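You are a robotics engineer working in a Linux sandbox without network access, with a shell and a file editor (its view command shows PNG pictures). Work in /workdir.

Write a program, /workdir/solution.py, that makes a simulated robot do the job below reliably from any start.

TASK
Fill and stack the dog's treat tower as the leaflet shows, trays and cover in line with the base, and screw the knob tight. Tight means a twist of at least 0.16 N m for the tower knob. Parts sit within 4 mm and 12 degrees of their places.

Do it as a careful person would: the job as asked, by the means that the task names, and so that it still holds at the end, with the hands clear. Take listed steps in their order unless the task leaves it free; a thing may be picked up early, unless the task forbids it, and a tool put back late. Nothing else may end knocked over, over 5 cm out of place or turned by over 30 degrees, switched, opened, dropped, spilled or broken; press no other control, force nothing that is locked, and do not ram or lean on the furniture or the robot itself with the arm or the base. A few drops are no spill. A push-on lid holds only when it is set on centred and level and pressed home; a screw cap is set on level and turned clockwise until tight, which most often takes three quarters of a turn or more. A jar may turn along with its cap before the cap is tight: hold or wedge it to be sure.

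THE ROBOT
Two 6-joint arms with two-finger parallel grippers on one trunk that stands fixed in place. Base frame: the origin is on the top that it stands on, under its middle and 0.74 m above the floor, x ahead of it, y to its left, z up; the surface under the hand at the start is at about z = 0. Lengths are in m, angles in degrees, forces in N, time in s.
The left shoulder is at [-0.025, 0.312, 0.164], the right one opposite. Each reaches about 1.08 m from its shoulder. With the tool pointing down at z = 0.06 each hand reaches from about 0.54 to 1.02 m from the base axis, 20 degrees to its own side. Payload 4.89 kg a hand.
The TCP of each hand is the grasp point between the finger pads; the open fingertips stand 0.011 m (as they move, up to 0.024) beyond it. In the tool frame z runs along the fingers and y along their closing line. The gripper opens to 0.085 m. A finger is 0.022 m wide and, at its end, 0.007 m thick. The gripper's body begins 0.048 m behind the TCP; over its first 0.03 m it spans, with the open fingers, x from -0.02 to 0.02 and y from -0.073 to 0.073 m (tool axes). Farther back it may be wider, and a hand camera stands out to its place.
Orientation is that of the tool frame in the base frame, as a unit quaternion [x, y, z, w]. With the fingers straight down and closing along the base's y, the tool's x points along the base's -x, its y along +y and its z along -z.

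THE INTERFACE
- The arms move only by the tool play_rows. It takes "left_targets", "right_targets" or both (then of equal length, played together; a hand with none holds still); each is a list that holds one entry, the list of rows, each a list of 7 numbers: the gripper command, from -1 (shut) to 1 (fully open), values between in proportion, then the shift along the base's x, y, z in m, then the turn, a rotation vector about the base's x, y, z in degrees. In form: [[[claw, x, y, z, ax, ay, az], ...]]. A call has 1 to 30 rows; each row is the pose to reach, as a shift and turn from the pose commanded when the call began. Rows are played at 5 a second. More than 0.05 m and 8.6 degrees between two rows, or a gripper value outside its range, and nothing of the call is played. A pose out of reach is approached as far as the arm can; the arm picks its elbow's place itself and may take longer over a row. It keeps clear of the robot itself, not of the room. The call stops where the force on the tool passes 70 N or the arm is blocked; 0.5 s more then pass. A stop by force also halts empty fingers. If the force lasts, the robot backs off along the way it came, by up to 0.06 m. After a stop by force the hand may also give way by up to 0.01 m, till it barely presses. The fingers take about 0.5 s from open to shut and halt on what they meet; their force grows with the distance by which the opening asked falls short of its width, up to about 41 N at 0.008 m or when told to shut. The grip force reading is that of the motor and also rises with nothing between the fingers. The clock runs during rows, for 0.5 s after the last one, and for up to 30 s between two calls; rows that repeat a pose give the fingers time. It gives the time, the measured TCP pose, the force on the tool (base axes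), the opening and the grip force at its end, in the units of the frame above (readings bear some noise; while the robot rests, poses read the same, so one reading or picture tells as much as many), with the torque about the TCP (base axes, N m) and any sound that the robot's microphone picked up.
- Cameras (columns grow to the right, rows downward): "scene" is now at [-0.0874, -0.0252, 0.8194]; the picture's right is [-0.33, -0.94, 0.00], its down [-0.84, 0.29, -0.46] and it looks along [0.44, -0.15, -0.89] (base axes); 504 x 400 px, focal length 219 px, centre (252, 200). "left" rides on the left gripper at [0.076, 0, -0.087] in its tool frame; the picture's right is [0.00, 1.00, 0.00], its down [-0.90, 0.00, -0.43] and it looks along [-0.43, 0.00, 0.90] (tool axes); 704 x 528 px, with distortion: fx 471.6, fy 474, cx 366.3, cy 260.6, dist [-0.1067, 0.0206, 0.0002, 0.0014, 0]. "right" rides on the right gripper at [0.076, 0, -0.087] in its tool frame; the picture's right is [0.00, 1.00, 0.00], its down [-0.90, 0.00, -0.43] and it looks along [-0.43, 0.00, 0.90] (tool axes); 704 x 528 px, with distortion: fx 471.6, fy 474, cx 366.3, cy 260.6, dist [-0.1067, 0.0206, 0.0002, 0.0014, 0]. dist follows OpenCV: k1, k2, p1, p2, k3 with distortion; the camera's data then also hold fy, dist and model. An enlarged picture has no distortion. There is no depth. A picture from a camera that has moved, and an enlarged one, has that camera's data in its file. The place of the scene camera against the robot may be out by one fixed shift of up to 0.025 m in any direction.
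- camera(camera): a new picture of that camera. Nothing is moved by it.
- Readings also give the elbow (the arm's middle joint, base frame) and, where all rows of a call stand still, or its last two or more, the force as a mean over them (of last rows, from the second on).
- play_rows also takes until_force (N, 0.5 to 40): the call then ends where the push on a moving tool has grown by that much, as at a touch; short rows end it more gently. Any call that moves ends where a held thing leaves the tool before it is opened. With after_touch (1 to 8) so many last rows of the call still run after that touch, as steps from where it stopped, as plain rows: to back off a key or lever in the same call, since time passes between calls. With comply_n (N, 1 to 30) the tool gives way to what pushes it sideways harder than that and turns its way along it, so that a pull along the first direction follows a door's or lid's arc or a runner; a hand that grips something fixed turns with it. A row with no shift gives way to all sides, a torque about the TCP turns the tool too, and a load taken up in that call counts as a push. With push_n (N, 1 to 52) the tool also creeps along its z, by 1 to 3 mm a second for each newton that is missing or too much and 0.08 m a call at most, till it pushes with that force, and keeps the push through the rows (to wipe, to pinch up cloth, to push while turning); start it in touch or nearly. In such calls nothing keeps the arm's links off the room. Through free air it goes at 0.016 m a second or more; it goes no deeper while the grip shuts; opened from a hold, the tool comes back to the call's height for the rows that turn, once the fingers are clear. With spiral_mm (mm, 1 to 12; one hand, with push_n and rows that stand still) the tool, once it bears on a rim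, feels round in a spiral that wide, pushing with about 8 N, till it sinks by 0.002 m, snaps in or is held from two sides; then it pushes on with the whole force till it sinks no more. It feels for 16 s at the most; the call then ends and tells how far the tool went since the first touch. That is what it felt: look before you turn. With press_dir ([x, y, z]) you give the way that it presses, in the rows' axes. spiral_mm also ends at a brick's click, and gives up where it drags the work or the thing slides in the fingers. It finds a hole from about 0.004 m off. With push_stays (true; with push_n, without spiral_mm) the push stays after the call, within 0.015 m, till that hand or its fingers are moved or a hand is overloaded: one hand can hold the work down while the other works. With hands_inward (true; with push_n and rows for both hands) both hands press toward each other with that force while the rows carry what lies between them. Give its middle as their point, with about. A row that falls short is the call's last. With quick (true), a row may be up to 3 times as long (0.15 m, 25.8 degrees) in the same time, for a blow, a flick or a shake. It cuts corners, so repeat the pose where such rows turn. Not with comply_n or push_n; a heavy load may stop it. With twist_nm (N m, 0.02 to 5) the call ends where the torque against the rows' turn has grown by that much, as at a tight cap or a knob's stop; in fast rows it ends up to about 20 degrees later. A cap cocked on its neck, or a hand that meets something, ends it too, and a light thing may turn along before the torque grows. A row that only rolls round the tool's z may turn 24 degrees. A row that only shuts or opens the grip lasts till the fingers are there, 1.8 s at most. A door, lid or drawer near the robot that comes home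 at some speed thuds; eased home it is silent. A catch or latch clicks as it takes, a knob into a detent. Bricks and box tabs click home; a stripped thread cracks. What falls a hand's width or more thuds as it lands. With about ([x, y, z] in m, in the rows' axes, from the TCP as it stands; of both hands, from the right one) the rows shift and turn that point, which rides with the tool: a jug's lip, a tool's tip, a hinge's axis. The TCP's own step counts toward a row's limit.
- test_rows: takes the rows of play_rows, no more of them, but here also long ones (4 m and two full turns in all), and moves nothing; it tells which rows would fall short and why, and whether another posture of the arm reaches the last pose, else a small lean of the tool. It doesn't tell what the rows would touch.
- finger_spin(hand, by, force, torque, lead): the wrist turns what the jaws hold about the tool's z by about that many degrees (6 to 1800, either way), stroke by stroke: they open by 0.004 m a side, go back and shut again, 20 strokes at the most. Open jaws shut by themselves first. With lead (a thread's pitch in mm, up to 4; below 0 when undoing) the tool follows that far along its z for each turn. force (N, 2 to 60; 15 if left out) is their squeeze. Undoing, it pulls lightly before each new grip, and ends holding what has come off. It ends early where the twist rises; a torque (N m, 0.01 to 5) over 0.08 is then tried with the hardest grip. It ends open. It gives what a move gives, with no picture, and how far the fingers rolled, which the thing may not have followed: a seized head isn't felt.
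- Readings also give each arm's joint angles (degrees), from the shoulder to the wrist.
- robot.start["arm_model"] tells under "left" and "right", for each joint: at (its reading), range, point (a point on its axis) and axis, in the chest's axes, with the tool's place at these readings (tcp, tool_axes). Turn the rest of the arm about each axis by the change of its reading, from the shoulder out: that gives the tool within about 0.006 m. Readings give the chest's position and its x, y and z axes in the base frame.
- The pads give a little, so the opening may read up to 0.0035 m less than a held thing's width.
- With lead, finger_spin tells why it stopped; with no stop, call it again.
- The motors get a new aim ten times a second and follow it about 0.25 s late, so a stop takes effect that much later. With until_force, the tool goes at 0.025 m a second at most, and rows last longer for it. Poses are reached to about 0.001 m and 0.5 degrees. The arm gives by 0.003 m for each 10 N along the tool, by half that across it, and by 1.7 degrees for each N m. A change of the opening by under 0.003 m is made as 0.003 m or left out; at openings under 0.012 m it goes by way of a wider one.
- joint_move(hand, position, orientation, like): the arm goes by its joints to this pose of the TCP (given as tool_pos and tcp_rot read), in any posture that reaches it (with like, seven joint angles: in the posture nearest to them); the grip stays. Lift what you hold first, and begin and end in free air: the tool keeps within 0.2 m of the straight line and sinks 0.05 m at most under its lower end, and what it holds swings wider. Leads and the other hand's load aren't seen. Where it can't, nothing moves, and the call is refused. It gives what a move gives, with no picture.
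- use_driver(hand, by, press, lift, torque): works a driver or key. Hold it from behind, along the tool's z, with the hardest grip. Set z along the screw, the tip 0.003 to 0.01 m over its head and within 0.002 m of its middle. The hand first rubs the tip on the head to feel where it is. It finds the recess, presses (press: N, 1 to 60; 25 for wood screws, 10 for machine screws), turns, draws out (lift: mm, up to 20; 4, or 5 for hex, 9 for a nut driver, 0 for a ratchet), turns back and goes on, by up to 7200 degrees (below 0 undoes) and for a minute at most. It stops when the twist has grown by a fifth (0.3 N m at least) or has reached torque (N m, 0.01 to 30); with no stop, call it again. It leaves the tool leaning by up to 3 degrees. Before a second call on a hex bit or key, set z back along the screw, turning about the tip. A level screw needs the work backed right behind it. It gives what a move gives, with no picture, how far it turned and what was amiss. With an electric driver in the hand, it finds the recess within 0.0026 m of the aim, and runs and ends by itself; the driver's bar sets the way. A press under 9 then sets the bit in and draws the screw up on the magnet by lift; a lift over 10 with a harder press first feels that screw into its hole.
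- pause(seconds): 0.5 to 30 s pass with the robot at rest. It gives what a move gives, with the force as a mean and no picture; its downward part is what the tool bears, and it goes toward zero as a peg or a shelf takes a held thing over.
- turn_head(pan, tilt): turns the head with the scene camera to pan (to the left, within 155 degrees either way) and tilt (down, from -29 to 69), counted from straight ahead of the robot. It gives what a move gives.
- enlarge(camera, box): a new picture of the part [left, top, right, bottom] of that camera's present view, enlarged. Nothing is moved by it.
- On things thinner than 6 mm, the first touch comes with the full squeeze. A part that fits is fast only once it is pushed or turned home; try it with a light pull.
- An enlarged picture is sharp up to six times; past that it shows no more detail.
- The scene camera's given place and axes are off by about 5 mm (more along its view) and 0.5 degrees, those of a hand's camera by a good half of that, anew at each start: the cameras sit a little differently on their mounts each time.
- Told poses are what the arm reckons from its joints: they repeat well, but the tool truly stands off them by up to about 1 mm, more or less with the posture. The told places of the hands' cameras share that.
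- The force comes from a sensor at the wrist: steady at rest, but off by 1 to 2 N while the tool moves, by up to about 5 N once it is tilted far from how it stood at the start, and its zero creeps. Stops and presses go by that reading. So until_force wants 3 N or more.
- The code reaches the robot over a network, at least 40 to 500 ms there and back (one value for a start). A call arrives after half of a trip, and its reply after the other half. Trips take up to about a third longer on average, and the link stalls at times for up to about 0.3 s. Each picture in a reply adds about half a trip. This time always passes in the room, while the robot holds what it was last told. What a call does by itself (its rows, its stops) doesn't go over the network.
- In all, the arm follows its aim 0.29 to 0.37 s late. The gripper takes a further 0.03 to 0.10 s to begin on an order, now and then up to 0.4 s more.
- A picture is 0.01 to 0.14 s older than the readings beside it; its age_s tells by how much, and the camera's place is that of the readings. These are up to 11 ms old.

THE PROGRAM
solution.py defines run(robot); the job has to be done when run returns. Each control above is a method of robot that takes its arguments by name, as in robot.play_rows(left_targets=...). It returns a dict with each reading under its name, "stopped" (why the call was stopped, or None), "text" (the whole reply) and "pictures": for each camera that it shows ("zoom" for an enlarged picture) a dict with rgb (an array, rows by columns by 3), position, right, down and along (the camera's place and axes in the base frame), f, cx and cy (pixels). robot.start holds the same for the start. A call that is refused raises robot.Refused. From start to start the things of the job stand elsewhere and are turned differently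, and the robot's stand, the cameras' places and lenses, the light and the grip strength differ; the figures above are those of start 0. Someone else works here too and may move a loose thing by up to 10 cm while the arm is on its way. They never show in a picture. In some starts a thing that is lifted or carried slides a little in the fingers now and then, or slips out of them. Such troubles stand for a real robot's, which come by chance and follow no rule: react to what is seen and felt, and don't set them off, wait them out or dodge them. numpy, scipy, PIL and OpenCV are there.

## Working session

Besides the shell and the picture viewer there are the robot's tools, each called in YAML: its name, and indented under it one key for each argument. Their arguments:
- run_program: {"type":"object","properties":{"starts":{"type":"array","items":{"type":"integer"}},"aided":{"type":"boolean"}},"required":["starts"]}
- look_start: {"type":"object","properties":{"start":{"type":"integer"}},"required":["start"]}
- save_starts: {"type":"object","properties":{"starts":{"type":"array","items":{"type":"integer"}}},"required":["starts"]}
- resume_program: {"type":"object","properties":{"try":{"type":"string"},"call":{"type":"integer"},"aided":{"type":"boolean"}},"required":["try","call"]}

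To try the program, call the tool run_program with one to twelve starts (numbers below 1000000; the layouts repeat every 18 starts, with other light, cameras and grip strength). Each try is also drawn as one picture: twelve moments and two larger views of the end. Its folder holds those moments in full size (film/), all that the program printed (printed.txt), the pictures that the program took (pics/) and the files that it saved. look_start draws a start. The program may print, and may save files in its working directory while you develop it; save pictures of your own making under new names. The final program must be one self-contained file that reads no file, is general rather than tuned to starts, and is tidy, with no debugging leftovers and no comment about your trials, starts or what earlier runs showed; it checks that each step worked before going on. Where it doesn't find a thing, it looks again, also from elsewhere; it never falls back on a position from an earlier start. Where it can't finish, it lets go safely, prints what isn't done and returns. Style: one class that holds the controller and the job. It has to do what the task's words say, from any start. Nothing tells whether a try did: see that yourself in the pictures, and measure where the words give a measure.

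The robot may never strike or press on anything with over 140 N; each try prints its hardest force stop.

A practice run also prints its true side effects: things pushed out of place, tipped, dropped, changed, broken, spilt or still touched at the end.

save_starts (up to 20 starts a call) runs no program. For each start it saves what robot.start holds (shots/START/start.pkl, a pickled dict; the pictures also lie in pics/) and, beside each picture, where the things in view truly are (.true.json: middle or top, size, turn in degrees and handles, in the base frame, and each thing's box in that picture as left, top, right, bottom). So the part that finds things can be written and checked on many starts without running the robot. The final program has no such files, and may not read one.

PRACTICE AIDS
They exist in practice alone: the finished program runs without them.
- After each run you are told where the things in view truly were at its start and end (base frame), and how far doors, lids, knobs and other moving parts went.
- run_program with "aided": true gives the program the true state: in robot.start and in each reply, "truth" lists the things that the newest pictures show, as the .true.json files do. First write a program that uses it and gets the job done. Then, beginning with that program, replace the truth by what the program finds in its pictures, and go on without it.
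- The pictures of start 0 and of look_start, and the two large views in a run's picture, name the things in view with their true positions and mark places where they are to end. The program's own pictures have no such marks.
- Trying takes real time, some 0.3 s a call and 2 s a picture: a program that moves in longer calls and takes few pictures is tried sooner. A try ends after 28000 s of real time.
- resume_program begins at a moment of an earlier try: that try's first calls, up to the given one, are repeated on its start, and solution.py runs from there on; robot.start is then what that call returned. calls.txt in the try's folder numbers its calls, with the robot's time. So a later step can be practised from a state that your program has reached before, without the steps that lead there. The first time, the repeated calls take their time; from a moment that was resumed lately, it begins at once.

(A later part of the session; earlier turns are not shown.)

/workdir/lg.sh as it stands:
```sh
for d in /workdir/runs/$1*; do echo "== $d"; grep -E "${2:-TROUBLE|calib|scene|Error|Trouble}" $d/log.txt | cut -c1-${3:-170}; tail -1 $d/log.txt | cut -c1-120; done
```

run_program:
  starts: [36,1006,1007,1008,1009,1010,1011,1012,1013,1014,1015,1016]
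  aided: true

```text
start 36: the program ran to its end; ended at 837 s after 390 calls; force stops 0; side effects: none; picture: runs/030_start36/film.png
truly, at the start (base frame, m): tower base middle [0.237, -0.122, 0.077], turned 38.0 degrees; blue swing tray middle [0.336, -0.509, 0.012], turned -95.0 degrees; beige bone treat middle [0.495, -0.429, 0.008], turned 167.0 degrees; beige bone treat middle [0.438, -0.026, 0.008], turned -168.0 degrees; yellow swing tray middle [0.195, 0.089, 0.012], turned 164.0 degrees; red bone treat middle [0.279, -0.29, 0.008], turned -108.0 degrees; red bone treat middle [0.599, -0.484, 0.008], turned -99.0 degrees; purple swing tray middle [0.196, -0.453, 0.012], turned -97.0 degrees; green bone treat middle [0.503, -0.504, 0.008], turned -29.0 degrees; green bone treat middle [0.428, -0.662, 0.008], turned 93.0 degrees; teal swing tray middle [0.355, 0.148, 0.012], turned -93.0 degrees; brown bone treat middle [0.491, -0.122, 0.008], turned -142.0 degrees; brown bone treat middle [0.503, -0.288, 0.008], turned 66.0 degrees; orange tower cover middle [0.451, 0.17, 0.006], turned -96.0 degrees; thick washer middle [0.521, -0.053, 0.005], turned -7.0 degrees; tower knob middle [0.417, -0.196, 0.014], turned -111.0 degrees
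truly, at the end (base frame, m): tower base middle [0.195, -0.078, 0.077], turned 40.0 degrees; blue swing tray middle [0.195, -0.078, 0.036], turned -140.0 degrees; yellow swing tray middle [0.196, -0.079, 0.059], turned -139.0 degrees; red bone treat middle [0.154, -0.116, 0.059], turned -139.0 degrees; red bone treat middle [0.24, -0.041, 0.059], turned -140.0 degrees; purple swing tray middle [0.196, -0.453, 0.012], turned -97.0 degrees; green bone treat middle [0.503, -0.504, 0.008], turned -29.0 degrees; green bone treat middle [0.428, -0.662, 0.008], turned 93.0 degrees; teal swing tray middle [0.355, 0.148, 0.012], turned -93.0 degrees; brown bone treat middle [0.491, -0.122, 0.008], turned -142.0 degrees; brown bone treat middle [0.503, -0.288, 0.008], turned 66.0 degrees; orange tower cover middle [0.451, 0.17, 0.006], turned -96.0 degrees; thick washer middle [0.521, -0.053, 0.005], turned -7.0 degrees; tower knob middle [0.417, -0.196, 0.014], turned -111.0 degrees
Stopped because 1.0235294117647054 is not a number from -1 to 1.
Not done: purple tray, green treat, green treat, teal tray, brown treat, brown treat, orange cover, white washer, red knob

start 1006: the program ran to its end; ended at 2619 s after 998 calls; force stops 0; side effects: none; picture: runs/030_start1006/film.png
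truly, at the start (base frame, m): tower base middle [0.209, 0.036, 0.077], turned -70.0 degrees; blue swing tray middle [0.261, -0.425, 0.012], turned -97.0 degrees; beige bone treat middle [0.389, 0.005, 0.008], turned 150.0 degrees; beige bone treat middle [0.487, 0.054, 0.008], turned -126.0 degrees; yellow swing tray middle [0.047, 0.262, 0.012], turned -4.0 degrees; red bone treat middle [0.575, -0.394, 0.008], turned -130.0 degrees; red bone treat middle [0.232, -0.192, 0.008], turned -170.0 degrees; purple swing tray middle [0.095, -0.219, 0.012], turned -76.0 degrees; green bone treat middle [0.458, -0.403, 0.008], turned 73.0 degrees; green bone treat middle [0.348, -0.061, 0.008], turned 92.0 degrees; teal swing tray middle [0.277, 0.323, 0.012], turned -71.0 degrees; brown bone treat middle [0.363, -0.3, 0.008], turned -142.0 degrees; brown bone treat middle [0.542, -0.26, 0.008], turned -3.0 degrees; orange tower cover middle [0.441, 0.243, 0.006], turned 106.0 degrees; thick washer middle [0.396, 0.092, 0.005], turned -143.0 degrees; tower knob middle [0.421, -0.149, 0.014], turned -58.0 degrees
truly, at the end (base frame, m): tower base middle [0.209, 0.036, 0.077], turned -70.0 degrees; blue swing tray middle [0.209, 0.036, 0.036], turned -68.0 degrees; beige bone treat middle [0.23, -0.021, 0.036], turned 117.0 degrees; beige bone treat middle [0.189, 0.089, 0.036], turned 111.0 degrees; yellow swing tray middle [0.199, 0.287, 0.026], turned 16.0 degrees; red bone treat middle [0.514, -0.592, 0.008], turned -179.0 degrees; red bone treat middle [0.232, -0.192, 0.008], turned -170.0 degrees; purple swing tray middle [0.095, -0.219, 0.012], turned -76.0 degrees; green bone treat middle [0.348, -0.061, 0.008], turned 92.0 degrees; teal swing tray middle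 [0.277, 0.323, 0.012], turned -72.0 degrees; brown bone treat middle [0.343, -0.308, 0.008], turned -160.0 degrees; orange tower cover middle [0.441, 0.243, 0.006], turned 106.0 degrees; thick washer middle [0.396, 0.092, 0.005], turned -143.0 degrees; tower knob middle [0.344, -0.176, 0.014], turned 171.0 degrees; leaflet middle [0.653, -0.254, 0.133], turned -92.0 degrees
Stopped because the yellow tray is nowhere in sight.
Not done: yellow tray, red treat, red treat, purple tray, green treat, green treat, teal tray, brown treat, brown treat, orange cover, white washer, red knob

start 1007: the program ran to its end; ended at 1449 s after 548 calls; force stops 0; side effects: none; picture: runs/030_start1007/film.png
truly, at the start (base frame, m): tower base middle [0.282, 0.071, 0.077], turned -125.0 degrees; blue swing tray middle [0.354, -0.241, 0.012], turned -93.0 degrees; beige bone treat middle [0.437, -0.161, 0.008], turned 180.0 degrees; beige bone treat middle [0.465, -0.103, 0.008], turned -94.0 degrees; yellow swing tray middle [0.193, 0.292, 0.012], turned 8.0 degrees; red bone treat middle [0.451, 0.018, 0.008], turned 107.0 degrees; red bone treat middle [0.094, -0.212, 0.008], turned -67.0 degrees; purple swing tray middle [0.264, -0.217, 0.012], turned -89.0 degrees; green bone treat middle [0.093, -0.136, 0.008], turned -37.0 degrees; green bone treat middle [0.536, -0.103, 0.008], turned 168.0 degrees; teal swing tray middle [0.378, 0.327, 0.012], turned -92.0 degrees; brown bone treat middle [0.564, -0.224, 0.008], turned -5.0 degrees; brown bone treat middle [0.448, 0.191, 0.008], turned -123.0 degrees; orange tower cover middle [0.559, 0.391, 0.006], turned 18.0 degrees; thick washer middle [0.519, 0.184, 0.005], turned -109.0 degrees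; tower knob middle [0.444, 0.115, 0.014], turned -115.0 degrees
truly, at the end (base frame, m): tower base middle [0.282, 0.071, 0.077], turned -125.0 degrees; blue swing tray middle [0.282, 0.071, 0.036], turned -124.0 degrees; yellow swing tray middle [0.282, 0.071, 0.059], turned 56.0 degrees; purple swing tray middle [0.282, 0.071, 0.082], turned -124.0 degrees; teal swing tray middle [0.282, 0.071, 0.105], turned -124.0 degrees; orange tower cover middle [0.281, 0.071, 0.122], turned 56.0 degrees; thick washer middle [0.282, 0.072, 0.133], turned -115.0 degrees; tower knob middle [0.282, 0.071, 0.153], turned -81.0 degrees
The tower is filled and stacked, and its knob is tight.

start 1008: the program ran to its end; ended at 1617 s after 700 calls; force stops 0; side effects: none; picture: runs/030_start1008/film.png
truly, at the start (base frame, m): tower base middle [0.237, -0.122, 0.077], turned 38.0 degrees; blue swing tray middle [0.336, -0.509, 0.012], turned -95.0 degrees; beige bone treat middle [0.495, -0.429, 0.008], turned 167.0 degrees; beige bone treat middle [0.438, -0.026, 0.008], turned -168.0 degrees; yellow swing tray middle [0.195, 0.089, 0.012], turned 164.0 degrees; red bone treat middle [0.279, -0.29, 0.008], turned -108.0 degrees; red bone treat middle [0.599, -0.484, 0.008], turned -99.0 degrees; green bone treat middle [0.503, -0.504, 0.008], turned -29.0 degrees; green bone treat middle [0.428, -0.662, 0.008], turned 93.0 degrees; teal swing tray middle [0.355, 0.148, 0.012], turned -93.0 degrees; brown bone treat middle [0.491, -0.122, 0.008], turned -142.0 degrees; brown bone treat middle [0.503, -0.288, 0.008], turned 66.0 degrees; orange tower cover middle [0.451, 0.17, 0.006], turned -96.0 degrees; thick washer middle [0.521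, -0.053, 0.005], turned -7.0 degrees; tower knob middle [0.417, -0.196, 0.014], turned -111.0 degrees; leaflet middle [0.683, -0.11, 0.133], turned -91.0 degrees
truly, at the end (base frame, m): tower base middle [0.147, -0.124, 0.077], turned 37.0 degrees; blue swing tray middle [0.147, -0.124, 0.036], turned -145.0 degrees; yellow swing tray middle [0.148, -0.124, 0.059], turned -143.0 degrees; purple swing tray middle [0.147, -0.124, 0.082], turned 38.0 degrees; teal swing tray middle [0.147, -0.124, 0.105], turned -144.0 degrees; brown bone treat middle [0.1, -0.158, 0.105], turned -145.0 degrees; brown bone treat middle [0.501, -0.287, 0.008], turned 58.0 degrees; orange tower cover middle [0.451, 0.17, 0.006], turned -96.0 degrees; thick washer middle [0.521, -0.053, 0.005], turned -7.0 degrees; tower knob middle [0.417, -0.196, 0.014], turned -111.0 degrees
Stopped because the tower is not where it was seen.
Not done: brown treat, orange cover, white washer, red knob

start 1009: the program ran to its end; ended at 1554 s after 621 calls; force stops 0; side effects: none; picture: runs/030_start1009/film.png
truly, at the start (base frame, m): tower base middle [0.261, -0.03, 0.077], turned -85.0 degrees; blue swing tray middle [0.305, -0.275, 0.012], turned -88.0 degrees; beige bone treat middle [0.112, -0.07, 0.008], turned -165.0 degrees; beige bone treat middle [0.134, 0.011, 0.008], turned -51.0 degrees; yellow swing tray middle [0.073, 0.228, 0.012], turned -141.0 degrees; red bone treat middle [0.398, -0.304, 0.008], turned -138.0 degrees; red bone treat middle [0.381, -0.389, 0.008], turned 35.0 degrees; purple swing tray middle [0.213, -0.304, 0.012], turned -86.0 degrees; green bone treat middle [0.268, -0.461, 0.008], turned -131.0 degrees; green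 bone treat middle [0.512, -0.371, 0.008], turned 139.0 degrees; teal swing tray middle [0.267, 0.276, 0.012], turned -86.0 degrees; brown bone treat middle [0.471, -0.166, 0.008], turned 141.0 degrees; brown bone treat middle [0.388, -0.076, 0.008], turned 114.0 degrees; orange tower cover middle [0.519, 0.313, 0.006], turned -16.0 degrees; thick washer middle [0.401, -0.228, 0.005], turned -162.0 degrees; tower knob middle [0.396, 0.054, 0.014], turned -170.0 degrees
truly, at the end (base frame, m): tower base middle [0.26, -0.029, 0.077], turned -85.0 degrees; blue swing tray middle [0.259, -0.029, 0.036], turned -85.0 degrees; yellow swing tray middle [0.259, -0.029, 0.059], turned -85.0 degrees; purple swing tray middle [0.259, -0.029, 0.082], turned -85.0 degrees; teal swing tray middle [0.26, -0.029, 0.105], turned -86.0 degrees; orange tower cover middle [0.26, -0.029, 0.122], turned -85.0 degrees; thick washer middle [0.259, -0.029, 0.133], turned -158.0 degrees; tower knob middle [0.26, -0.029, 0.153], turned -176.0 degrees
The tower is filled and stacked, and its knob is tight.

start 1010: the program ran to its end; ended at 1315 s after 592 calls; force stops 0; side effects: none; picture: runs/030_start1010/film.png
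truly, at the start (base frame, m): tower base middle [0.322, -0.061, 0.077], turned -92.0 degrees; blue swing tray middle [0.349, -0.324, 0.012], turned -84.0 degrees; beige bone treat middle [0.667, -0.289, 0.008], turned 164.0 degrees; beige bone treat middle [0.48, -0.081, 0.008], turned 25.0 degrees; yellow swing tray middle [0.102, 0.201, 0.012], turned -107.0 degrees; red bone treat middle [0.082, -0.184, 0.008], turned 104.0 degrees; red bone treat middle [0.536, -0.239, 0.008], turned 10.0 degrees; purple swing tray middle [0.261, -0.344, 0.012], turned -92.0 degrees; green bone treat middle [0.155, -0.188, 0.008], turned 141.0 degrees; green bone treat middle [0.442, -0.235, 0.008], turned -115.0 degrees; teal swing tray middle [0.317, 0.233, 0.012], turned -107.0 degrees; brown bone treat middle [0.473, -0.168, 0.008], turned -109.0 degrees; brown bone treat middle [0.396, -0.534, 0.008], turned 62.0 degrees; orange tower cover middle [0.436, 0.222, 0.006], turned -97.0 degrees; thick washer middle [0.18, 0.014, 0.005], turned 122.0 degrees; tower knob middle [0.488, 0.022, 0.014], turned -149.0 degrees
truly, at the end (base frame, m): tower base middle [0.322, -0.061, 0.077], turned -92.0 degrees; blue swing tray middle [0.322, -0.061, 0.036], turned -93.0 degrees; yellow swing tray middle [0.323, -0.061, 0.059], turned -92.0 degrees; purple swing tray middle [0.322, -0.061, 0.082], turned -91.0 degrees; green bone treat middle [0.319, -0.116, 0.082], turned 81.0 degrees; teal swing tray middle [0.323, -0.061, 0.105], turned -92.0 degrees; brown bone treat middle [0.444, -0.183, 0.008], turned -127.0 degrees; brown bone treat middle [0.396, -0.534, 0.008], turned 62.0 degrees; orange tower cover middle [0.436, 0.222, 0.006], turned -97.0 degrees; thick washer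 middle [0.18, 0.014, 0.005], turned 122.0 degrees; tower knob middle [0.488, 0.022, 0.014], turned -149.0 degrees; leaflet middle [0.657, 0.005, 0.133], turned -88.0 degrees
Stopped because the tower is not where it was seen.
Not done: brown treat, brown treat, orange cover, white washer, red knob

start 1011: the program ran to its end; ended at 2244 s after 873 calls; force stops 0; side effects: none; picture: runs/030_start1011/film.png
truly, at the start (base frame, m): tower base middle [0.184, -0.122, 0.077], turned 171.0 degrees; blue swing tray middle [0.342, -0.469, 0.012], turned -94.0 degrees; beige bone treat middle [0.364, -0.301, 0.008], turned -14.0 degrees; yellow swing tray middle [0.143, 0.091, 0.012], turned -87.0 degrees; red bone treat middle [0.462, -0.13, 0.008], turned -5.0 degrees; red bone treat middle [0.508, -0.455, 0.008], turned 87.0 degrees; purple swing tray middle [0.244, -0.428, 0.012], turned -88.0 degrees; green bone treat middle [0.448, -0.325, 0.008], turned -179.0 degrees; green bone treat middle [0.365, -0.18, 0.008], turned 89.0 degrees; teal swing tray middle [0.331, 0.117, 0.012], turned -96.0 degrees; brown bone treat middle [0.415, -0.475, 0.008], turned -116.0 degrees; brown bone treat middle [0.509, -0.571, 0.008], turned 86.0 degrees; orange tower cover middle [0.471, 0.144, 0.006], turned -97.0 degrees; thick washer middle [0.425, -0.018, 0.005], turned 43.0 degrees; tower knob middle [0.388, -0.097, 0.014], turned 116.0 degrees; leaflet middle [0.646, -0.027, 0.133], turned -88.0 degrees
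truly, at the end (base frame, m): tower base middle [0.183, -0.123, 0.077], turned 171.0 degrees; blue swing tray middle [0.183, -0.122, 0.036], turned -9.0 degrees; yellow swing tray middle [0.184, -0.122, 0.059], turned -9.0 degrees; purple swing tray middle [0.184, -0.123, 0.082], turned -10.0 degrees; green bone treat middle [0.128, -0.113, 0.082], turned 169.0 degrees; green bone treat middle [0.243, -0.132, 0.082], turned 171.0 degrees; teal swing tray middle [0.184, -0.122, 0.105], turned -8.0 degrees; orange tower cover middle [0.184, -0.122, 0.122], turned -8.0 degrees; thick washer middle [0.184, -0.123, 0.133], turned 47.0 degrees; tower knob middle [0.183, -0.123, 0.153], turned 127.0 degrees
The tower is filled and stacked, and its knob is tight.

start 1012: the program ran to its end; ended at 2296 s after 790 calls; force stops 0; side effects: none; picture: runs/030_start1012/film.png
truly, at the start (base frame, m): tower base middle [0.34, 0.05, 0.077], turned -98.0 degrees; blue swing tray middle [0.396, -0.229, 0.012], turned -69.0 degrees; beige bone treat middle [0.517, 0.014, 0.008], turned -61.0 degrees; beige bone treat middle [0.275, 0.231, 0.008], turned 179.0 degrees; yellow swing tray middle [0.098, 0.174, 0.012], turned 78.0 degrees; red bone treat middle [0.507, -0.069, 0.008], turned -38.0 degrees; red bone treat middle [0.59, -0.244, 0.008], turned 21.0 degrees; purple swing tray middle [0.229, -0.229, 0.012], turned -116.0 degrees; green bone treat middle [0.579, -0.124, 0.008], turned 175.0 degrees; green bone treat middle [0.483, -0.387, 0.008], turned 136.0 degrees; teal swing tray middle [0.252, 0.368, 0.012], turned -89.0 degrees; brown bone treat middle [0.624, -0.183, 0.008], turned 16.0 degrees; brown bone treat middle [0.409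, -0.401, 0.008], turned 27.0 degrees; orange tower cover middle [0.473, 0.295, 0.006], turned -128.0 degrees; thick washer middle [0.223, 0.143, 0.005], turned -75.0 degrees; tower knob middle [0.188, -0.03, 0.014], turned 44.0 degrees
truly, at the end (base frame, m): tower base middle [0.339, 0.049, 0.077], turned -97.0 degrees; blue swing tray middle [0.339, 0.049, 0.036], turned -97.0 degrees; beige bone treat middle [0.333, -0.008, 0.036], turned -96.0 degrees; beige bone treat middle [0.348, 0.106, 0.036], turned -97.0 degrees; yellow swing tray middle [0.34, 0.049, 0.059], turned 81.0 degrees; red bone treat middle [0.332, -0.011, 0.059], turned -97.0 degrees; purple swing tray middle [0.34, 0.049, 0.082], turned -98.0 degrees; green bone treat middle [0.348, 0.107, 0.082], turned -99.0 degrees; teal swing tray middle [0.34, 0.049, 0.105], turned -98.0 degrees; orange tower cover middle [0.34, 0.049, 0.122], turned -98.0 degrees; thick washer middle [0.34, 0.049, 0.133], turned -68.0 degrees; tower knob middle [0.339, 0.049, 0.153], turned 154.0 degrees
The tower is filled and stacked, and its knob is tight.

start 1013: the program ran to its end; ended at 1090 s after 447 calls; force stops 0; side effects: none; picture: runs/030_start1013/film.png
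truly, at the start (base frame, m): tower base middle [0.258, 0.083, 0.077], turned -91.0 degrees; blue swing tray middle [0.309, -0.239, 0.012], turned -95.0 degrees; beige bone treat middle [0.577, -0.191, 0.008], turned 97.0 degrees; beige bone treat middle [0.456, -0.2, 0.008], turned 44.0 degrees; yellow swing tray middle [0.029, 0.23, 0.012], turned -22.0 degrees; red bone treat middle [0.529, -0.298, 0.008], turned -84.0 degrees; red bone treat middle [0.435, -0.273, 0.008], turned 4.0 degrees; purple swing tray middle [0.216, -0.164, 0.012], turned -90.0 degrees; green bone treat middle [0.049, -0.103, 0.008], turned -164.0 degrees; green bone treat middle [0.144, -0.049, 0.008], turned 99.0 degrees; teal swing tray middle [0.3, 0.424, 0.012], turned -99.0 degrees; brown bone treat middle [0.425, -0.338, 0.008], turned 51.0 degrees; brown bone treat middle [0.418, 0.127, 0.008], turned -58.0 degrees; orange tower cover middle [0.507, 0.437, 0.006], turned 148.0 degrees; thick washer middle [0.327, 0.267, 0.005], turned 69.0 degrees; tower knob middle [0.139, 0.085, 0.014], turned -101.0 degrees
truly, at the end (base frame, m): tower base middle [0.257, 0.084, 0.077], turned -92.0 degrees; blue swing tray middle [0.257, 0.084, 0.036], turned -91.0 degrees; yellow swing tray middle [0.257, 0.083, 0.059], turned -91.0 degrees; purple swing tray middle [0.257, 0.084, 0.082], turned -92.0 degrees; teal swing tray middle [0.257, 0.084, 0.105], turned -92.0 degrees; orange tower cover middle [0.258, 0.083, 0.122], turned 89.0 degrees; thick washer middle [0.258, 0.084, 0.133], turned 70.0 degrees; tower knob middle [0.257, 0.084, 0.153], turned -92.0 degrees
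The tower is filled and stacked, and its knob is tight.

start 1014: the program ran to its end; ended at 1473 s after 581 calls; force stops 0; side effects: none; picture: runs/030_start1014/film.png
truly, at the start (base frame, m): tower base middle [0.209, 0.004, 0.077], turned 11.0 degrees; blue swing tray middle [0.434, -0.263, 0.012], turned -69.0 degrees; beige bone treat middle [0.454, -0.466, 0.008], turned 163.0 degrees; beige bone treat middle [0.12, -0.249, 0.008], turned 96.0 degrees; yellow swing tray middle [0.179, 0.265, 0.012], turned -92.0 degrees; red bone treat middle [0.171, -0.134, 0.008], turned 141.0 degrees; red bone treat middle [0.293, -0.487, 0.008], turned -128.0 degrees; purple swing tray middle [0.295, -0.289, 0.012], turned -99.0 degrees; green bone treat middle [0.644, -0.369, 0.008], turned -3.0 degrees; green bone treat middle [0.175, -0.231, 0.008], turned -85.0 degrees; teal swing tray middle [0.358, 0.22, 0.012], turned -73.0 degrees; brown bone treat middle [0.465, -0.08, 0.008], turned -35.0 degrees; brown bone treat middle [0.272, -0.135, 0.008], turned -89.0 degrees; orange tower cover middle [0.568, 0.198, 0.006], turned 17.0 degrees; thick washer middle [0.387, 0.027, 0.005], turned 103.0 degrees; tower knob middle [0.451, 0.023, 0.014], turned -76.0 degrees
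truly, at the end (base frame, m): tower base middle [0.208, 0.003, 0.077], turned 11.0 degrees; blue swing tray middle [0.208, 0.004, 0.036], turned -170.0 degrees; beige bone treat middle [0.265, 0.014, 0.036], turned 9.0 degrees; yellow swing tray middle [0.207, 0.003, 0.059], turned 10.0 degrees; red bone treat middle [0.149, -0.007, 0.059], turned -170.0 degrees; purple swing tray middle [0.208, 0.004, 0.082], turned -169.0 degrees; green bone treat middle [0.15, -0.008, 0.082], turned -171.0 degrees; teal swing tray middle [0.207, 0.004, 0.105], turned 10.0 degrees; brown bone treat middle [0.15, -0.006, 0.105], turned -172.0 degrees; orange tower cover middle [0.209, 0.004, 0.122], turned 11.0 degrees; thick washer middle [0.208, 0.004, 0.133], turned 126.0 degrees; tower knob middle [0.208, 0.003, 0.153], turned -79.0 degrees
The tower is filled and stacked, and its knob is tight.

start 1015: the program ran to its end; ended at 1932 s after 801 calls; force stops 0; side effects: none; picture: runs/030_start1015/film.png
truly, at the start (base frame, m): tower base middle [0.333, 0.122, 0.077], turned -92.0 degrees; blue swing tray middle [0.371, -0.152, 0.012], turned -82.0 degrees; beige bone treat middle [0.222, 0.065, 0.008], turned -90.0 degrees; beige bone treat middle [0.161, -0.039, 0.008], turned -121.0 degrees; yellow swing tray middle [0.183, 0.301, 0.012], turned 68.0 degrees; red bone treat middle [0.286, -0.222, 0.008], turned -121.0 degrees; red bone treat middle [0.572, -0.09, 0.008], turned 85.0 degrees; purple swing tray middle [0.486, -0.308, 0.012], turned -3.0 degrees; green bone treat middle [0.459, -0.166, 0.008], turned 21.0 degrees; green bone treat middle [0.468, -0.225, 0.008], turned -140.0 degrees; teal swing tray middle [0.339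, 0.38, 0.012], turned -85.0 degrees; brown bone treat middle [0.266, -0.108, 0.008], turned 24.0 degrees; brown bone treat middle [0.492, 0.056, 0.008], turned -36.0 degrees; orange tower cover middle [0.566, 0.47, 0.006], turned -172.0 degrees; thick washer middle [0.465, 0.242, 0.005], turned -180.0 degrees; tower knob middle [0.522, 0.135, 0.014], turned -68.0 degrees
truly, at the end (base frame, m): tower base middle [0.333, 0.123, 0.077], turned -92.0 degrees; blue swing tray middle [0.333, 0.122, 0.036], turned -91.0 degrees; yellow swing tray middle [0.333, 0.123, 0.059], turned 88.0 degrees; purple swing tray middle [0.334, 0.123, 0.082], turned 89.0 degrees; teal swing tray middle [0.333, 0.123, 0.105], turned -91.0 degrees; orange tower cover middle [0.334, 0.122, 0.122], turned -92.0 degrees; thick washer middle [0.333, 0.122, 0.133], turned -168.0 degrees; tower knob middle [0.333, 0.123, 0.153], turned -91.0 degrees
The tower is filled and stacked, and its knob is tight.

start 1016: the program ran to its end; ended at 1762 s after 635 calls; force stops 0; side effects: none; picture: runs/030_start1016/film.png
truly, at the start (base frame, m): tower base middle [0.312, -0.121, 0.077], turned -85.0 degrees; blue swing tray middle [0.341, -0.432, 0.012], turned -77.0 degrees; beige bone treat middle [0.456, -0.489, 0.008], turned -178.0 degrees; beige bone treat middle [0.49, -0.07, 0.008], turned 94.0 degrees; yellow swing tray middle [0.104, 0.164, 0.012], turned -72.0 degrees; red bone treat middle [0.559, -0.634, 0.008], turned 45.0 degrees; red bone treat middle [0.347, -0.287, 0.008], turned -168.0 degrees; purple swing tray middle [0.184, -0.533, 0.012], turned 74.0 degrees; green bone treat middle [0.606, -0.507, 0.008], turned -180.0 degrees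; green bone treat middle [0.464, -0.427, 0.008], turned -175.0 degrees; teal swing tray middle [0.279, 0.13, 0.012], turned -79.0 degrees; brown bone treat middle [0.455, -0.546, 0.008], turned -41.0 degrees; brown bone treat middle [0.208, -0.321, 0.008], turned 109.0 degrees; orange tower cover middle [0.453, 0.253, 0.006], turned -145.0 degrees; thick washer middle [0.431, -0.076, 0.005], turned 173.0 degrees; tower knob middle [0.453, -0.142, 0.014], turned -69.0 degrees
truly, at the end (base frame, m): tower base middle [0.312, -0.12, 0.077], turned -85.0 degrees; blue swing tray middle [0.312, -0.12, 0.036], turned -85.0 degrees; yellow swing tray middle [0.312, -0.12, 0.059], turned -85.0 degrees; purple swing tray middle [0.312, -0.12, 0.082], turned 95.0 degrees; teal swing tray middle [0.311, -0.12, 0.105], turned -86.0 degrees; orange tower cover middle [0.311, -0.12, 0.122], turned -85.0 degrees; thick washer middle [0.312, -0.121, 0.133], turned 164.0 degrees; tower knob middle [0.312, -0.12, 0.153], turned -85.0 degrees
The tower is filled and stacked, and its knob is tight.
```

```bash
cd /workdir && for s in 1006 1008 1010; do ./lg.sh 030_start$s "TROUBLE|DROP|round|Error|calib" 210; done
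```

```text
== /workdir/runs/030_start1006
39 88s c32 calib right 7 [-0.3 -0.6  7.8] [ 0.   0.   0.7  0.  -0. ] 0.64
54 128s c39 calib left 7 [ 1.5  1.1 -1.9] [-0.1 -0.1  0.1 -0.1  0.1] 0.46
86 198s c91 DROP tray [ 289.3 -197.7  126.1] rel base [247.1  -1.7] h 0.047 [('blue swing tray', [0.294, -0.191, 0.012], -88.0, 0)]
86 198s c91 TROUBLE the right hand didn't get there (dropped) 0.00 [ 280.1 -138.8  152.1]
114 262s c147 round tray 0.93 False 1 False [ 293.7 -192.1    0.6] 0.34 | err [-0.4 -1.1  0.1] -0.4
147 335s c153 DROP treat [192.8  90.1 176.5] rel base [-57.6   1.9] h 0.047 [('beige bone treat', [0.389, 0.005, 0.008], 150.0, 0), ('beige bone treat', [0.19, 0.1, 0.046], 112.0, 29)]
147 335s c153 TROUBLE the right hand didn't get there (dropped) 0.00 [188.1 105.2 207.1]
178 404s c224 round treat 0.78 True 0 True [188.7 103.   40.5] 30.89 | err [ 0.1 -0.9  1.4] -0.7
191 455s c231 TROUBLE the beige treat didn't lie flat on the table 36.80 [ 320.3 -159.5   90. ]
222 524s c299 round treat 0.94 False 1 False [ 320.5 -181.9    0.9] 0.72 | err [ 0.4 -0.9  0.9] -0.9
258 606s c306 DROP treat [228.6 -20.   63.7] rel base [58.1 -0.2] h 0.047 [('beige bone treat', [0.228, -0.023, 0.036], 116.0, 0), ('beige bone treat', [0.191, 0.09, 0.036], 109.0, 0)]
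258 606s c306 TROUBLE the beige treat has turned in the fingers 0.00 [233.7 -35.   94.2]
296 703s c373 DROP tray [229.6 219.1 354.9] rel base [-167.2   79.4] h 0.070 [('yellow swing tray', [0.199, 0.287, 0.026], 16.0, 172)]
296 703s c373 TROUBLE the left hand didn't get there (dropped) 0.00 [185.8 177.7 384.4]
395 974s c451 TROUBLE the yellow tray is nowhere in sight 85.20 [ 659.8 -579.8  270.1]
496 1258s c528 TROUBLE the yellow tray is nowhere in sight 85.20 [ 660.2 -579.5  269.5]
596 1535s c606 TROUBLE the yellow tray is nowhere in sight 85.20 [ 655.6 -579.8  270. ]
696 1806s c678 TROUBLE the yellow tray is nowhere in sight 85.20 [ 655.4 -579.7  269.7]
796 2079s c740 TROUBLE the yellow tray is nowhere in sight 85.20 [ 655.6 -580.   271.2]
896 2347s c798 TROUBLE the yellow tray is nowhere in sight 85.20 [ 655.7 -579.3  269.7]
996 2616s c854 TROUBLE the yellow tray is nowhere in sight 85.20 [ 655.6 -579.7  269.9]
996 2616s c854 TROUBLE the yellow tray is nowhere in sight 85.20 [ 655.6 -579.7  269.9]
== /workdir/runs/030_start1008
27 62s c27 TROUBLE the base is not where it was seen 85.30 [ 239.3 -128.   220. ]
63 139s c59 calib right 6 [1.6 2.8 2.6] [-0.3  0.3 -0.1 -0.1  0. ] 0.48
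77 177s c65 calib left 6 [ 1.6 -0.6  2.2] [ 0.  -0.1 -0.4  0.1  0. ] 0.35
110 253s c117 DROP tray [ 146.4 -123.1  178.3] rel base [-1.   0.7] h 0.047 [('blue swing tray', [0.147, -0.124, 0.036], -145.0, 0)]
110 253s c117 TROUBLE the left hand didn't get there (dropped) 0.00 [193.6 -88.7 203.8]
162 357s c173 DROP treat [ 495.9 -428.9   11.5] rel base [  94.3 -453.6] h 0.047 [('beige bone treat', [0.494, -0.431, 0.008], 166.0, 0), ('beige bone treat', [0.1, -0.156, 0.036], -145.0, 0)]
162 357s c173 TROUBLE the beige treat didn't come up 0.00 [ 478.7 -424.9   42. ]
195 439s c244 round treat 0.92 False 1 False [ 494.2 -431.5   -0.5] 2.05 | err [-0.7 -0.2 -0.5] -0.3
269 615s c256 DROP treat [ 204.1 -133.6  161.1] rel base [ 39.5 -41.8] h 0.070 [('red bone treat', [0.1, -0.159, 0.059], -142.0, 0), ('red bone treat', [0.23, -0.122, 0.032], -148.0, 0)]
269 615s c256 TROUBLE the right hand didn't get there (dropped) 0.00 [ 214.6 -123.8  191.7]
299 680s c332 round treat 0.85 True 0 True [ 229.1 -122.2   24.2] 0.89 | err [-0.9 -0.1  0.2] 0.8
313 744s c339 TROUBLE the red treat didn't lie flat on the table 57.30 [ 364.4 -126.4   90. ]
343 810s c416 round treat 0.85 False 1 False [ 363.3 -122.1   -0.6] 1.88 | err [-0.6 -0.8 -0.6] 0.6
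375 893s c422 DROP tray [ 256.5 -373.2   87. ] rel base [ -63.3 -265.4] h 0.093 [('purple swing tray', [0.259, -0.373, 0.012], -115.0, 0)]
375 893s c422 TROUBLE the right hand didn't get there (dropped) 0.00 [ 282.8 -319.5  113.2]
402 954s c482 round tray 0.77 False 1 False [ 258.6 -373.4    0.6] 0.65 | err [-0.5 -0.3  0.1] -0.2
441 1042s c488 DROP treat [ 100.5 -158.9  136.1] rel base [-58.2  -0.3] h 0.093 [('green bone treat', [0.098, -0.16, 0.082], 37.0, 0), ('green bone treat', [0.428, -0.662, 0.008], 93.0, 0)]
441 1042s c488 TROUBLE the green treat has turned in the fingers 0.00 [  89.2 -167.4  166.9]
539 1249s c554 TROUBLE the brown treat has slipped 22.40 [204.6 -81.4 158.9]
565 1316s c604 TROUBLE the tower is not where it was seen 85.30 [101.1 -58.9 212.8]
587 1366s c655 TROUBLE the tower is not where it was seen 85.30 [100.3 -58.3 212.5]
609 1415s c696 TROUBLE the tower is not where it was seen 85.30 [101.1 -59.1 214. ]
631 1464s c733 TROUBLE the tower is not where it was seen 85.30 [100.1 -59.  213.7]
653 1514s c771 TROUBLE the tower is not where it was seen 85.30 [101.  -59.  213.4]
675 1564s c817 TROUBLE the tower is not where it was seen 85.30 [100.6 -58.6 212.8]
697 1613s c855 TROUBLE the tower is not where it was seen 85.30 [100.7 -58.9 214. ]
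697 1613s c855 TROUBLE the tower is not where it was seen 85.30 [100.7 -58.9 214. ]
== /workdir/runs/030_start1010
41 90s c34 calib right 8 [-0.5  0.7 -1.4] [-0.3 -0.2  0.1  0.  -0. ] 0.39
59 135s c42 calib left 8 [ 1.  -0.1 -8.1] [-0.  -0.2  0.1 -0.1 -0. ] 0.40
229 476s c121 DROP treat [ 319.7 -118.5  163.9] rel base [-58.2  -0.6] h 0.093 [('green bone treat', [0.319, -0.116, 0.082], 81.0, 0), ('green bone treat', [0.442, -0.235, 0.008], -115.0, 0)]
229 476s c121 TROUBLE the green treat has turned in the fingers 0.00 [ 320.  -104.3  194.5]
285 583s c181 DROP tray [ 471.8 -104.9  176.9] rel base [ -39.4 -152. ] h 0.116 [('teal swing tray', [0.516, -0.137, 0.012], -94.0, 180)]
285 583s c181 TROUBLE the left hand didn't get there (dropped) 0.00 [474.  -50.9 204.4]
329 695s c251 TROUBLE the teal tray has slipped 45.40 [ 319.2 -114.   189. ]
400 877s c328 TROUBLE the teal tray is not as it was put 22.70 [ 318.5 -134.9  158.7]
434 952s c418 round treat 0.90 False 1 False [ 443.7 -183.     0.1] 1.65 | err [-0.5 -0.9  0.1] -0.2
434 952s c418 round upright treat 0.64 True 0 False [391.5 -86.   -4. ] 1.56 | err [ 72.6  30.3 -74. ] 7.2
450 1006s c422 TROUBLE the brown treat didn't go into its pocket 22.70 [ 321.1 -108.3  146.9]
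477 1070s c472 TROUBLE the tower is not where it was seen 85.30 [ 140.7 -644.3  212.7]
500 1121s c521 TROUBLE the tower is not where it was seen 85.30 [ 140.5 -644.9  213. ]
522 1169s c570 TROUBLE the tower is not where it was seen 85.30 [253.2 -57.6 212.5]
545 1218s c620 TROUBLE the tower is not where it was seen 85.30 [ 139.9 -644.   213. ]
567 1266s c671 TROUBLE the tower is not where it was seen 85.30 [253.  -57.1 213.1]
589 1312s c712 TROUBLE the tower is not where it was seen 85.30 [253.5 -57.3 212.7]
589 1312s c712 TROUBLE the tower is not where it was seen 85.30 [253.5 -57.3 212.7]
```

```bash
cd /workdir; for s in 36 1007 1009 1011 1012 1013 1014 1015 1016; do ./lg.sh 030_start$s "TROUBLE|DROP|round|Error" 200 | sed -E 's/ c[0-9]+ / /; s/ (bone|swing) / /g; s/rel base//' | grep -v "(dropped)"; done
```

```text
== /workdir/runs/030_start36
27 62s TROUBLE the base is not where it was seen 85.20 [ 236.9 -125.1  219.8]
227 480s TROUBLE the fingers met something at the purple tray 69.50 [ 203.6 -391.    46. ]
249 527s TROUBLE 1.0235294117647054 is not a number from -1 to 1 83.60 [195.3 -77.8 213.2]
271 577s TROUBLE 1.0235294117647054 is not a number from -1 to 1 83.60 [195.  -78.1 213.2]
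293 626s TROUBLE 1.0235294117647054 is not a number from -1 to 1 83.60 [195.8 -78.8 213.4]
315 675s TROUBLE 1.0235294117647054 is not a number from -1 to 1 83.60 [195.1 -77.1 213.8]
338 732s TROUBLE 1.0235294117647054 is not a number from -1 to 1 36.70 [-62.7 236.9 699.8]
358 774s TROUBLE 1.0235294117647054 is not a number from -1 to 1 85.20 [194.8 -77.7 212.9]
381 835s TROUBLE 1.0235294117647054 is not a number from -1 to 1 83.60 [ -62.6 -237.1  699.2]
381 835s TROUBLE 1.0235294117647054 is not a number from -1 to 1 83.60 [ -62.6 -237.1  699.2]
== /workdir/runs/030_start1007
111 269s DROP treat [ 436.7 -158.9   22.5]  [-101.9 -258. ] h 0.047 [('beige treat', [0.434, -0.16, 0.008], 178.0, 0), ('beige treat', [0.465, -0.103, 0.008], -94.0, 0)]
111 269s TROUBLE the beige treat didn't come up 0.00 [ 420.8 -158.8   52.8]
142 346s round treat 0.93 False 1 False [ 434.7 -158.5   -0.1] 0.29 | err [ 0.7  1.5 -0.1] 0.6
142 346s round treat 0.89 False 1 False [ 465.1 -101.3   -0.2] 0.54 | err [ 0.1  1.7 -0.2] 0.5
257 611s DROP tray [428.1 -26.4 176.6]  [   2.4 -175.5] h 0.093 [('purple tray', [0.427, -0.026, 0.012], -125.0, 0)]
286 685s round tray 0.80 False 1 False [427.7 -25.    0.6] 1.04 | err [0.5 1.1 0.1] 0.5
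328 784s TROUBLE the green treat is not where it was seen 48.40 [522.4 -98.7  52.5]
360 864s round treat 0.87 False 1 False [480.2 -63.1  -0. ] 0.34 | err [ 0.2  0.9 -0. ] 0.3
491 1164s DROP knob [281.6  71.8 166.8]  [-0.2  0.8] h 0.128 [('tower knob', [0.285, 0.069, 0.165], -81.0, 1)]
491 1164s TROUBLE the red knob has turned in the fingers 0.00 [280.6  72.3 203. ]
547 1442s placed knob [0.7 1.5 2. ] 42.21 | err [-0.9  1.9  1. ] -1.3
== /workdir/runs/030_start1009
111 248s DROP treat [254.5  26.  176.5]  [-56.   -1.5] h 0.047 [('beige treat', [0.252, 0.042, 0.048], -86.0, 35), ('beige treat', [0.134, 0.011, 0.008], -51.0, 0)]
142 318s round treat 0.95 False 1 True [134.9  11.6   0.5] 0.45 | err [1.  0.6 0.5] -0.4
142 318s round treat 0.84 True 0 True [251.8  47.   41.7] 36.92 | err [0.3 0.3 0.1] 0.8
156 378s TROUBLE the beige treat didn't lie flat on the table 36.70 [193.1 150.4  90.4]
186 446s round treat 0.96 False 1 False [168.9 149.8   0.3] 0.55 | err [-0.1 -0.1  0.3] 0.1
186 446s round upright treat 0.63 True 0 False [119.6 261.5   0. ] 8.86 | err [-48.3 110.    3.9] 39.3
341 786s DROP treat [ 294.3 -210.2  120.1]  [181.1  16.7] h 0.093 [('green treat', [0.301, -0.187, 0.008], -109.0, 0), ('green treat', [0.255, 0.028, 0.082], 95.0, 0)]
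371 855s round treat 0.92 False 1 False [ 301.8 -186.7    0.9] 0.73 | err [0.8 0.4 0.9] 0.0
404 945s DROP tray [409.4  26.  175.9]  [-41.1 152.5] h 0.116 [('teal tray', [0.421, 0.031, 0.012], -139.0, 0)]
434 1016s round tray 0.91 False 1 False [421.3  32.3   0.6] 0.23 | err [0.3 1.3 0.1] -0.3
504 1159s DROP cover [446.6 132.1 178.1]  [-141.2  200.9] h 0.128 [('orange tower cover', [0.422, 0.135, 0.006], -47.0, 0)]
532 1225s round cover 0.89 False 1 False [422.  135.7   0.1] 0.95 | err [-0.1  0.6  0.1] 0.3
620 1548s placed knob [-2.2 -0.8  1.3] 0.26 | err [0.7 1.1 0.3] 0.7
== /workdir/runs/030_start1011
83 190s DROP tray [ 317.1 -336.7   94.6]  [ 165.  -190.5] h 0.047 [('blue tray', [0.322, -0.336, 0.012], -61.0, 0)]
111 251s round tray 0.94 False 1 False [ 321.7 -334.9   -0. ] 0.12 | err [-0.3  1.1 -0.5] 0.5
151 338s DROP treat [ 125.9 -113.   113.1]  [-58.1  -0.2] h 0.047 [('beige treat', [0.169, -0.303, 0.008], 9.0, 0), ('beige treat', [0.125, -0.113, 0.036], -8.0, 0)]
151 338s TROUBLE the beige treat has turned in the fingers 0.00 [ 110.2 -110.9  143.5]
194 424s DROP treat [ 241.5 -131.8   58.8]  [58.1  0. ] h 0.047 [('beige treat', [0.239, -0.132, 0.036], -10.0, 0), ('beige treat', [0.125, -0.113, 0.036], -8.0, 0)]
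293 633s DROP treat [ 202.3 -191.8  171.6]  [ 28.1 -65.2] h 0.093 [('green treat', [0.448, -0.325, 0.008], -179.0, 0), ('green treat', [0.127, -0.193, 0.012], 173.0, 90)]
323 702s round upright treat 0.73 True 0 True [ 127.5 -193.8   -0.1] 3.55 | err [ 0.6 -0.1 -0.2] -0.8
330 751s TROUBLE the green upright treat is not where it was seen 69.60 [ 126.6 -193.9   57.7]
361 818s round upright treat 0.73 True 0 True [ 126.1 -193.2   -0.7] 3.06 | err [-0.9  0.4 -0.7] -0.4
366 855s TROUBLE the fingers met something at the green upright treat 69.60 [ 126.3 -193.1   42.7]
397 922s round upright treat 0.71 True 0 True [ 126.1 -193.3   -0.8] 3.24 | err [-0.9  0.4 -0.8] 0.2
403 965s TROUBLE the fingers met something at the green upright treat 69.60 [ 126.3 -192.5   36.7]
433 1028s round upright treat 0.72 True 0 True [ 125.5 -193.1   -0.6] 3.56 | err [-1.1  0.5 -0.7] 0.1
439 1070s TROUBLE the fingers met something at the green upright treat 69.60 [ 126.8 -192.8   36.7]
469 1134s round upright treat 0.73 True 0 True [ 125.9 -193.2   -0.1] 3.14 | err [-1.1  0.4 -0.1] -0.2
477 1185s TROUBLE the green upright treat is not where it was seen 70.40 [ 127.8 -192.2   27.7]
551 1380s TROUBLE the green treat is not where it was seen 48.00 [ 321.6 -268.6   52. ]
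581 1444s round upright treat 0.73 True 0 True [ 334.7 -266.5   -0.2] 2.78 | err [-0.7  1.1 -0.2] -0.3
592 1494s TROUBLE the green treat didn't lie flat on the table 58.00 [ 334.7 -290.2   90.3]
622 1559s round treat 0.89 False 1 False [ 333.9 -285.8    0.5] 0.94 | err [-1.1  1.3  0.5] 0.3
678 1681s DROP treat [ 127.3 -112.6  128.2]  [-56.9   0.3] h 0.116 [('brown treat', [0.124, -0.112, 0.105], 173.0, 0), ('brown treat', [0.509, -0.571, 0.008], 86.0, 0)]
690 1704s TROUBLE the brown treat didn't come up 0.00 [ 509.8 -555.9   75.8]
721 1774s round treat 0.79 False 1 False [ 506.3 -567.2    1.1] 1.93 | err [-0.8  1.   1.1] 0.2
774 1899s DROP washer [424.3 -17.1  34.7]  [222.7 137.9] h 0.128 [('thick washer', [0.424, -0.018, 0.005], 41.0, 0)]
774 1899s TROUBLE the white washer didn't come up 0.00 [424.2 -17.4  58.7]
872 2239s placed knob [-1.1 -0.4  0.3] 45.17 | err [-0.6  0.9 -0.7] -0.6
== /workdir/runs/030_start1012
91 244s DROP tray [329.4 -55.6 189.6]  [-105.3   -3.6] h 0.047 [('blue tray', [0.354, -0.091, 0.032], -113.0, 12)]
120 331s TROUBLE the blue tray is not where it was seen 69.10 [ 338.  -147.1  137.3]
156 438s TROUBLE the blue tray is not where it was seen 69.10 [ 331.9 -146.1  137.3]
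191 543s TROUBLE the blue tray is not where it was seen 69.10 [ 330.1 -140.3  137.7]
219 623s round tray 0.87 True 0 True [354.7 -89.1  21.2] 11.44 | err [ 0.3 -0.4  0.5] -0.3
232 665s TROUBLE the blue tray didn't lie flat on the table 59.20 [ 419.6 -205.4   90.2]
260 744s round tray 0.91 False 1 False [ 420.7 -206.3    0.2] 0.34 | err [-0.4 -1.2 -0.3] -0.3
291 831s TROUBLE the left hand didn't get there (stopped in row 10 (left hand): the held thing left the tool; the commanded pose is now the measured one) 0.00 [462.6   6.8 110.7]
323 917s round treat 0.87 False 1 False [485.9   5.7   0.2] 1.45 | err [ 0.1 -1.1  0.2] 0.1
405 1124s DROP treat [332.9  -6.1  81.9]  [-55.8   0.3] h 0.070 [('red treat', [0.332, -0.01, 0.059], -97.0, 0), ('red treat', [0.59, -0.244, 0.008], 21.0, 0)]
465 1267s TROUBLE the right hand didn't get there (stopped in row 18 (right hand): the held thing left the tool; the commanded pose is now the measured one) 0.00 [429.2 -90.3 168. ]
494 1344s round treat 0.94 False 1 False [ 445.4 -119.3    0.6] 0.41 | err [ 0.4 -1.2  0.6] 0.1
527 1446s DROP treat [460.4 -35.7 117.3]  [ -67.7 -129.9] h 0.093 [('green treat', [0.438, -0.056, 0.008], -136.0, 0), ('green treat', [0.331, -0.006, 0.082], 83.0, 0)]
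558 1528s round treat 0.95 False 1 False [438.8 -57.    0.3] 0.91 | err [ 0.7 -0.9  0.3] -0.1
611 1673s DROP treat [333.6   7.6 171.2]  [-42.    1.4] h 0.116 [('brown treat', [0.624, -0.183, 0.008], 16.0, 0), ('brown treat', [0.33, -0.004, 0.114], 85.0, 25)]
648 1765s DROP treat [215.9  55.6 221.1]  [-10.6 124.9] h 0.116 [('brown treat', [0.21, 0.031, 0.008], 79.0, 0), ('brown treat', [0.33, -0.004, 0.114], 85.0, 25)]
677 1842s round treat 0.89 False 1 False [210.9  29.8   1. ] 0.87 | err [ 0.9 -1.1  1. ] -0.0
789 2287s placed knob [0.3 0.9 0.8] 26.68 | err [ 0.9 -0.5 -0.2] -0.6
== /workdir/runs/030_start1013
179 400s DROP treat [255.9  23.9 116.1]  [-58.2  -0.3] h 0.070 [('red treat', [0.256, 0.021, 0.068], -91.0, 25), ('red treat', [0.435, -0.273, 0.008], 4.0, 0)]
179 400s TROUBLE the red treat has turned in the fingers 0.00 [255.5  10.  146.8]
313 667s DROP treat [256.4  40.2 170.9]  [-42.   -0.5] h 0.116 [('brown treat', [0.255, 0.028, 0.105], 89.0, 0), ('brown treat', [0.418, 0.127, 0.008], -58.0, 0)]
446 1084s placed knob [1.  0.5 0.4] 43.74 | err [-0.6  1.  -0.6] -0.1
== /workdir/runs/030_start1014
189 410s DROP treat [ 373.5 -324.6   97.8]  [ 103.2 -352.4] h 0.070 [('red treat', [0.15, -0.006, 0.059], -170.0, 0), ('red treat', [0.389, -0.314, 0.008], -145.0, 0)]
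218 476s round treat 0.85 False 1 False [ 388.4 -314.3    0.2] 2.16 | err [-0.8 -0.   0.2] 0.4
249 567s TROUBLE the purple tray didn't come up 3.60 [ 301.6 -234.5   72.6]
278 633s round tray 0.91 False 1 False [ 295.5 -287.6   -0.2] 0.48 | err [-1.6 -0.6 -0.7] -0.0
400 893s DROP treat [463.6 -80.6  22.8]  [ 236.3 -128.7] h 0.116 [('brown treat', [0.462, -0.079, 0.008], -35.0, 0), ('brown treat', [0.151, -0.006, 0.105], -172.0, 0)]
400 893s TROUBLE the brown treat didn't come up 0.00 [452.2 -72.6  53.6]
431 963s round treat 0.83 False 1 False [461.5 -79.8  -0.4] 1.23 | err [-0.7 -0.7 -0.4] 0.0
486 1105s DROP washer [ 255.7 -125.7  176.2]  [  24.  -135.5] h 0.128 [('thick washer', [0.257, -0.126, 0.005], 129.0, 0)]
580 1466s placed knob [-1.6 -0.7  1. ] 0.13 | err [-1.2 -0.6 -0. ] 0.4
== /workdir/runs/030_start1015
93 206s DROP tray [333.1 122.5 178.6]  [-0.2 -0.9] h 0.047 [('blue tray', [0.333, 0.122, 0.036], -91.0, 0)]
165 342s DROP treat [334.6 180.6  63.6]  [57.8 -0.3] h 0.047 [('beige treat', [0.332, 0.064, 0.036], -92.0, 0), ('beige treat', [0.336, 0.183, 0.036], -90.0, 0)]
165 342s TROUBLE the beige treat has turned in the fingers 0.00 [335.  196.3  94.1]
223 467s DROP treat [340.8  -6.5 133.4]  [-128.9  -12.6] h 0.070 [('red treat', [0.319, -0.073, 0.008], 58.0, 180), ('red treat', [0.572, -0.09, 0.008], 85.0, 0)]
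253 531s round treat 0.88 False 1 False [319.6 -73.6   1.4] 2.05 | err [ 0.4 -0.4  1.4] 0.3
253 531s round treat 0.84 False 0 False [ 266.5 -108.5    1.2] 2.07 | err [ 0.4 -0.3  1.2] 0.7
306 655s DROP tray [290.8 -13.1 142.5]  [-136.1   39.2] h 0.093 [('purple tray', [0.213, 0.006, 0.012], 90.0, 0)]
333 715s round tray 0.97 False 1 False [212.4   5.    0.7] 0.56 | err [-0.5 -1.   0.2] 0.3
344 747s TROUBLE the right hand didn't get there (stopped in row 10 (right hand): the held thing left the tool; the commanded pose is now the measured one) 0.00 [181.6  67.4 206.2]
371 807s round tray 0.86 False 1 False [183.8 122.8   1. ] 0.15 | err [-0.1 -0.2  0.5] -0.5
486 1034s DROP treat [376.  176.  170.2]  [ 54.2 -41.6] h 0.116 [('brown treat', [0.331, 0.064, 0.105], 89.0, 0), ('brown treat', [0.373, 0.151, 0.032], -88.0, 0)]
525 1143s TROUBLE no hand can take the brown treat to its place 85.00 [365.5 147.  269.4]
555 1215s round treat 0.58 True 0 True [371.  151.9  23.8] 2.42 | err [-1.7  1.  -0.2] -0.3
568 1273s TROUBLE the brown treat didn't lie flat on the table 58.10 [485.5  -2.6  89.9]
600 1343s round treat 0.70 False 1 False [484.6  -8.6   0.8] 1.40 | err [-1.5  0.5  0.7] -0.4
600 1343s round upright treat 0.59 True 0 False [582.4  -6.6  -1.8] 19.58 | err [92.4  2.6  1.5] 87.6
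671 1502s DROP knob [520.3 135.6  11.3]  [  19.9 -187.6] h 0.128 [('tower knob', [0.522, 0.135, 0.014], -68.0, 0)]
671 1502s TROUBLE the red knob didn't come up 41.70 [520.4 135.5  40.7]
702 1570s round knob 0.69 False 1 False [520.4 135.1  -0.9] 1.14 | err [-1.4  0.2 -0.9] -0.4
717 1599s TROUBLE the red knob has slipped 41.30 [331.8 122.  190. ]
750 1679s round knob 0.67 False 1 False [520.8 135.6  -0.5] 2.15 | err [-1.2  0.1 -0.5] 0.2
800 1926s placed knob [0.8 0.2 0.2] 45.11 | err [-0.4 -0.  -0.8] -0.3
== /workdir/runs/030_start1016
112 280s DROP treat [ 378.9 -136.9  150.1]  [20.4 64.6] h 0.047 [('beige treat', [0.403, -0.061, 0.008], 69.0, 180), ('beige treat', [0.49, -0.07, 0.008], 94.0, 0)]
143 355s round treat 0.95 False 1 False [404.1 -62.5   1. ] 1.05 | err [ 1.  -1.4  1. ] -0.4
143 355s round treat 0.94 False 1 False [491.2 -71.3   1.1] 0.78 | err [ 1.2 -1.2  1.1] -0.5
307 740s DROP treat [ 377.6 -123.8  160.1]  [ 7.2 64.1] h 0.093 [('green treat', [0.437, -0.097, 0.017], 101.0, 91), ('green treat', [0.308, -0.063, 0.082], -84.0, 0)]
338 815s round upright treat 0.69 True 0 True [438.5 -95.9   2.8] 6.15 | err [ 1.  -0.1 -2.2] -0.7
352 879s TROUBLE the green treat didn't lie flat on the table 28.80 [484.8   5.   90.2]
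382 951s round upright treat 0.82 True 0 True [483.3   4.9  -0.9] 0.06 | err [ 1.3 -1.1 -0.9] 0.4
388 990s TROUBLE the green upright treat is not where it was seen 69.90 [483.5   5.   26. ]
419 1067s round upright treat 0.76 True 0 True [483.5   4.8  -0. ] 0.82 | err [ 1.4 -1.2 -0. ] 0.1
433 1136s TROUBLE the green treat didn't lie flat on the table 58.80 [484.6 -18.   89.7]
465 1215s round treat 0.82 False 1 False [484.  -10.    0.2] 0.86 | err [-1.   0.2  0.2] 0.1
634 1754s placed knob [-1.2  0.   2.2] 0.31 | err [-0.4  0.7  1.2] 0.3
```

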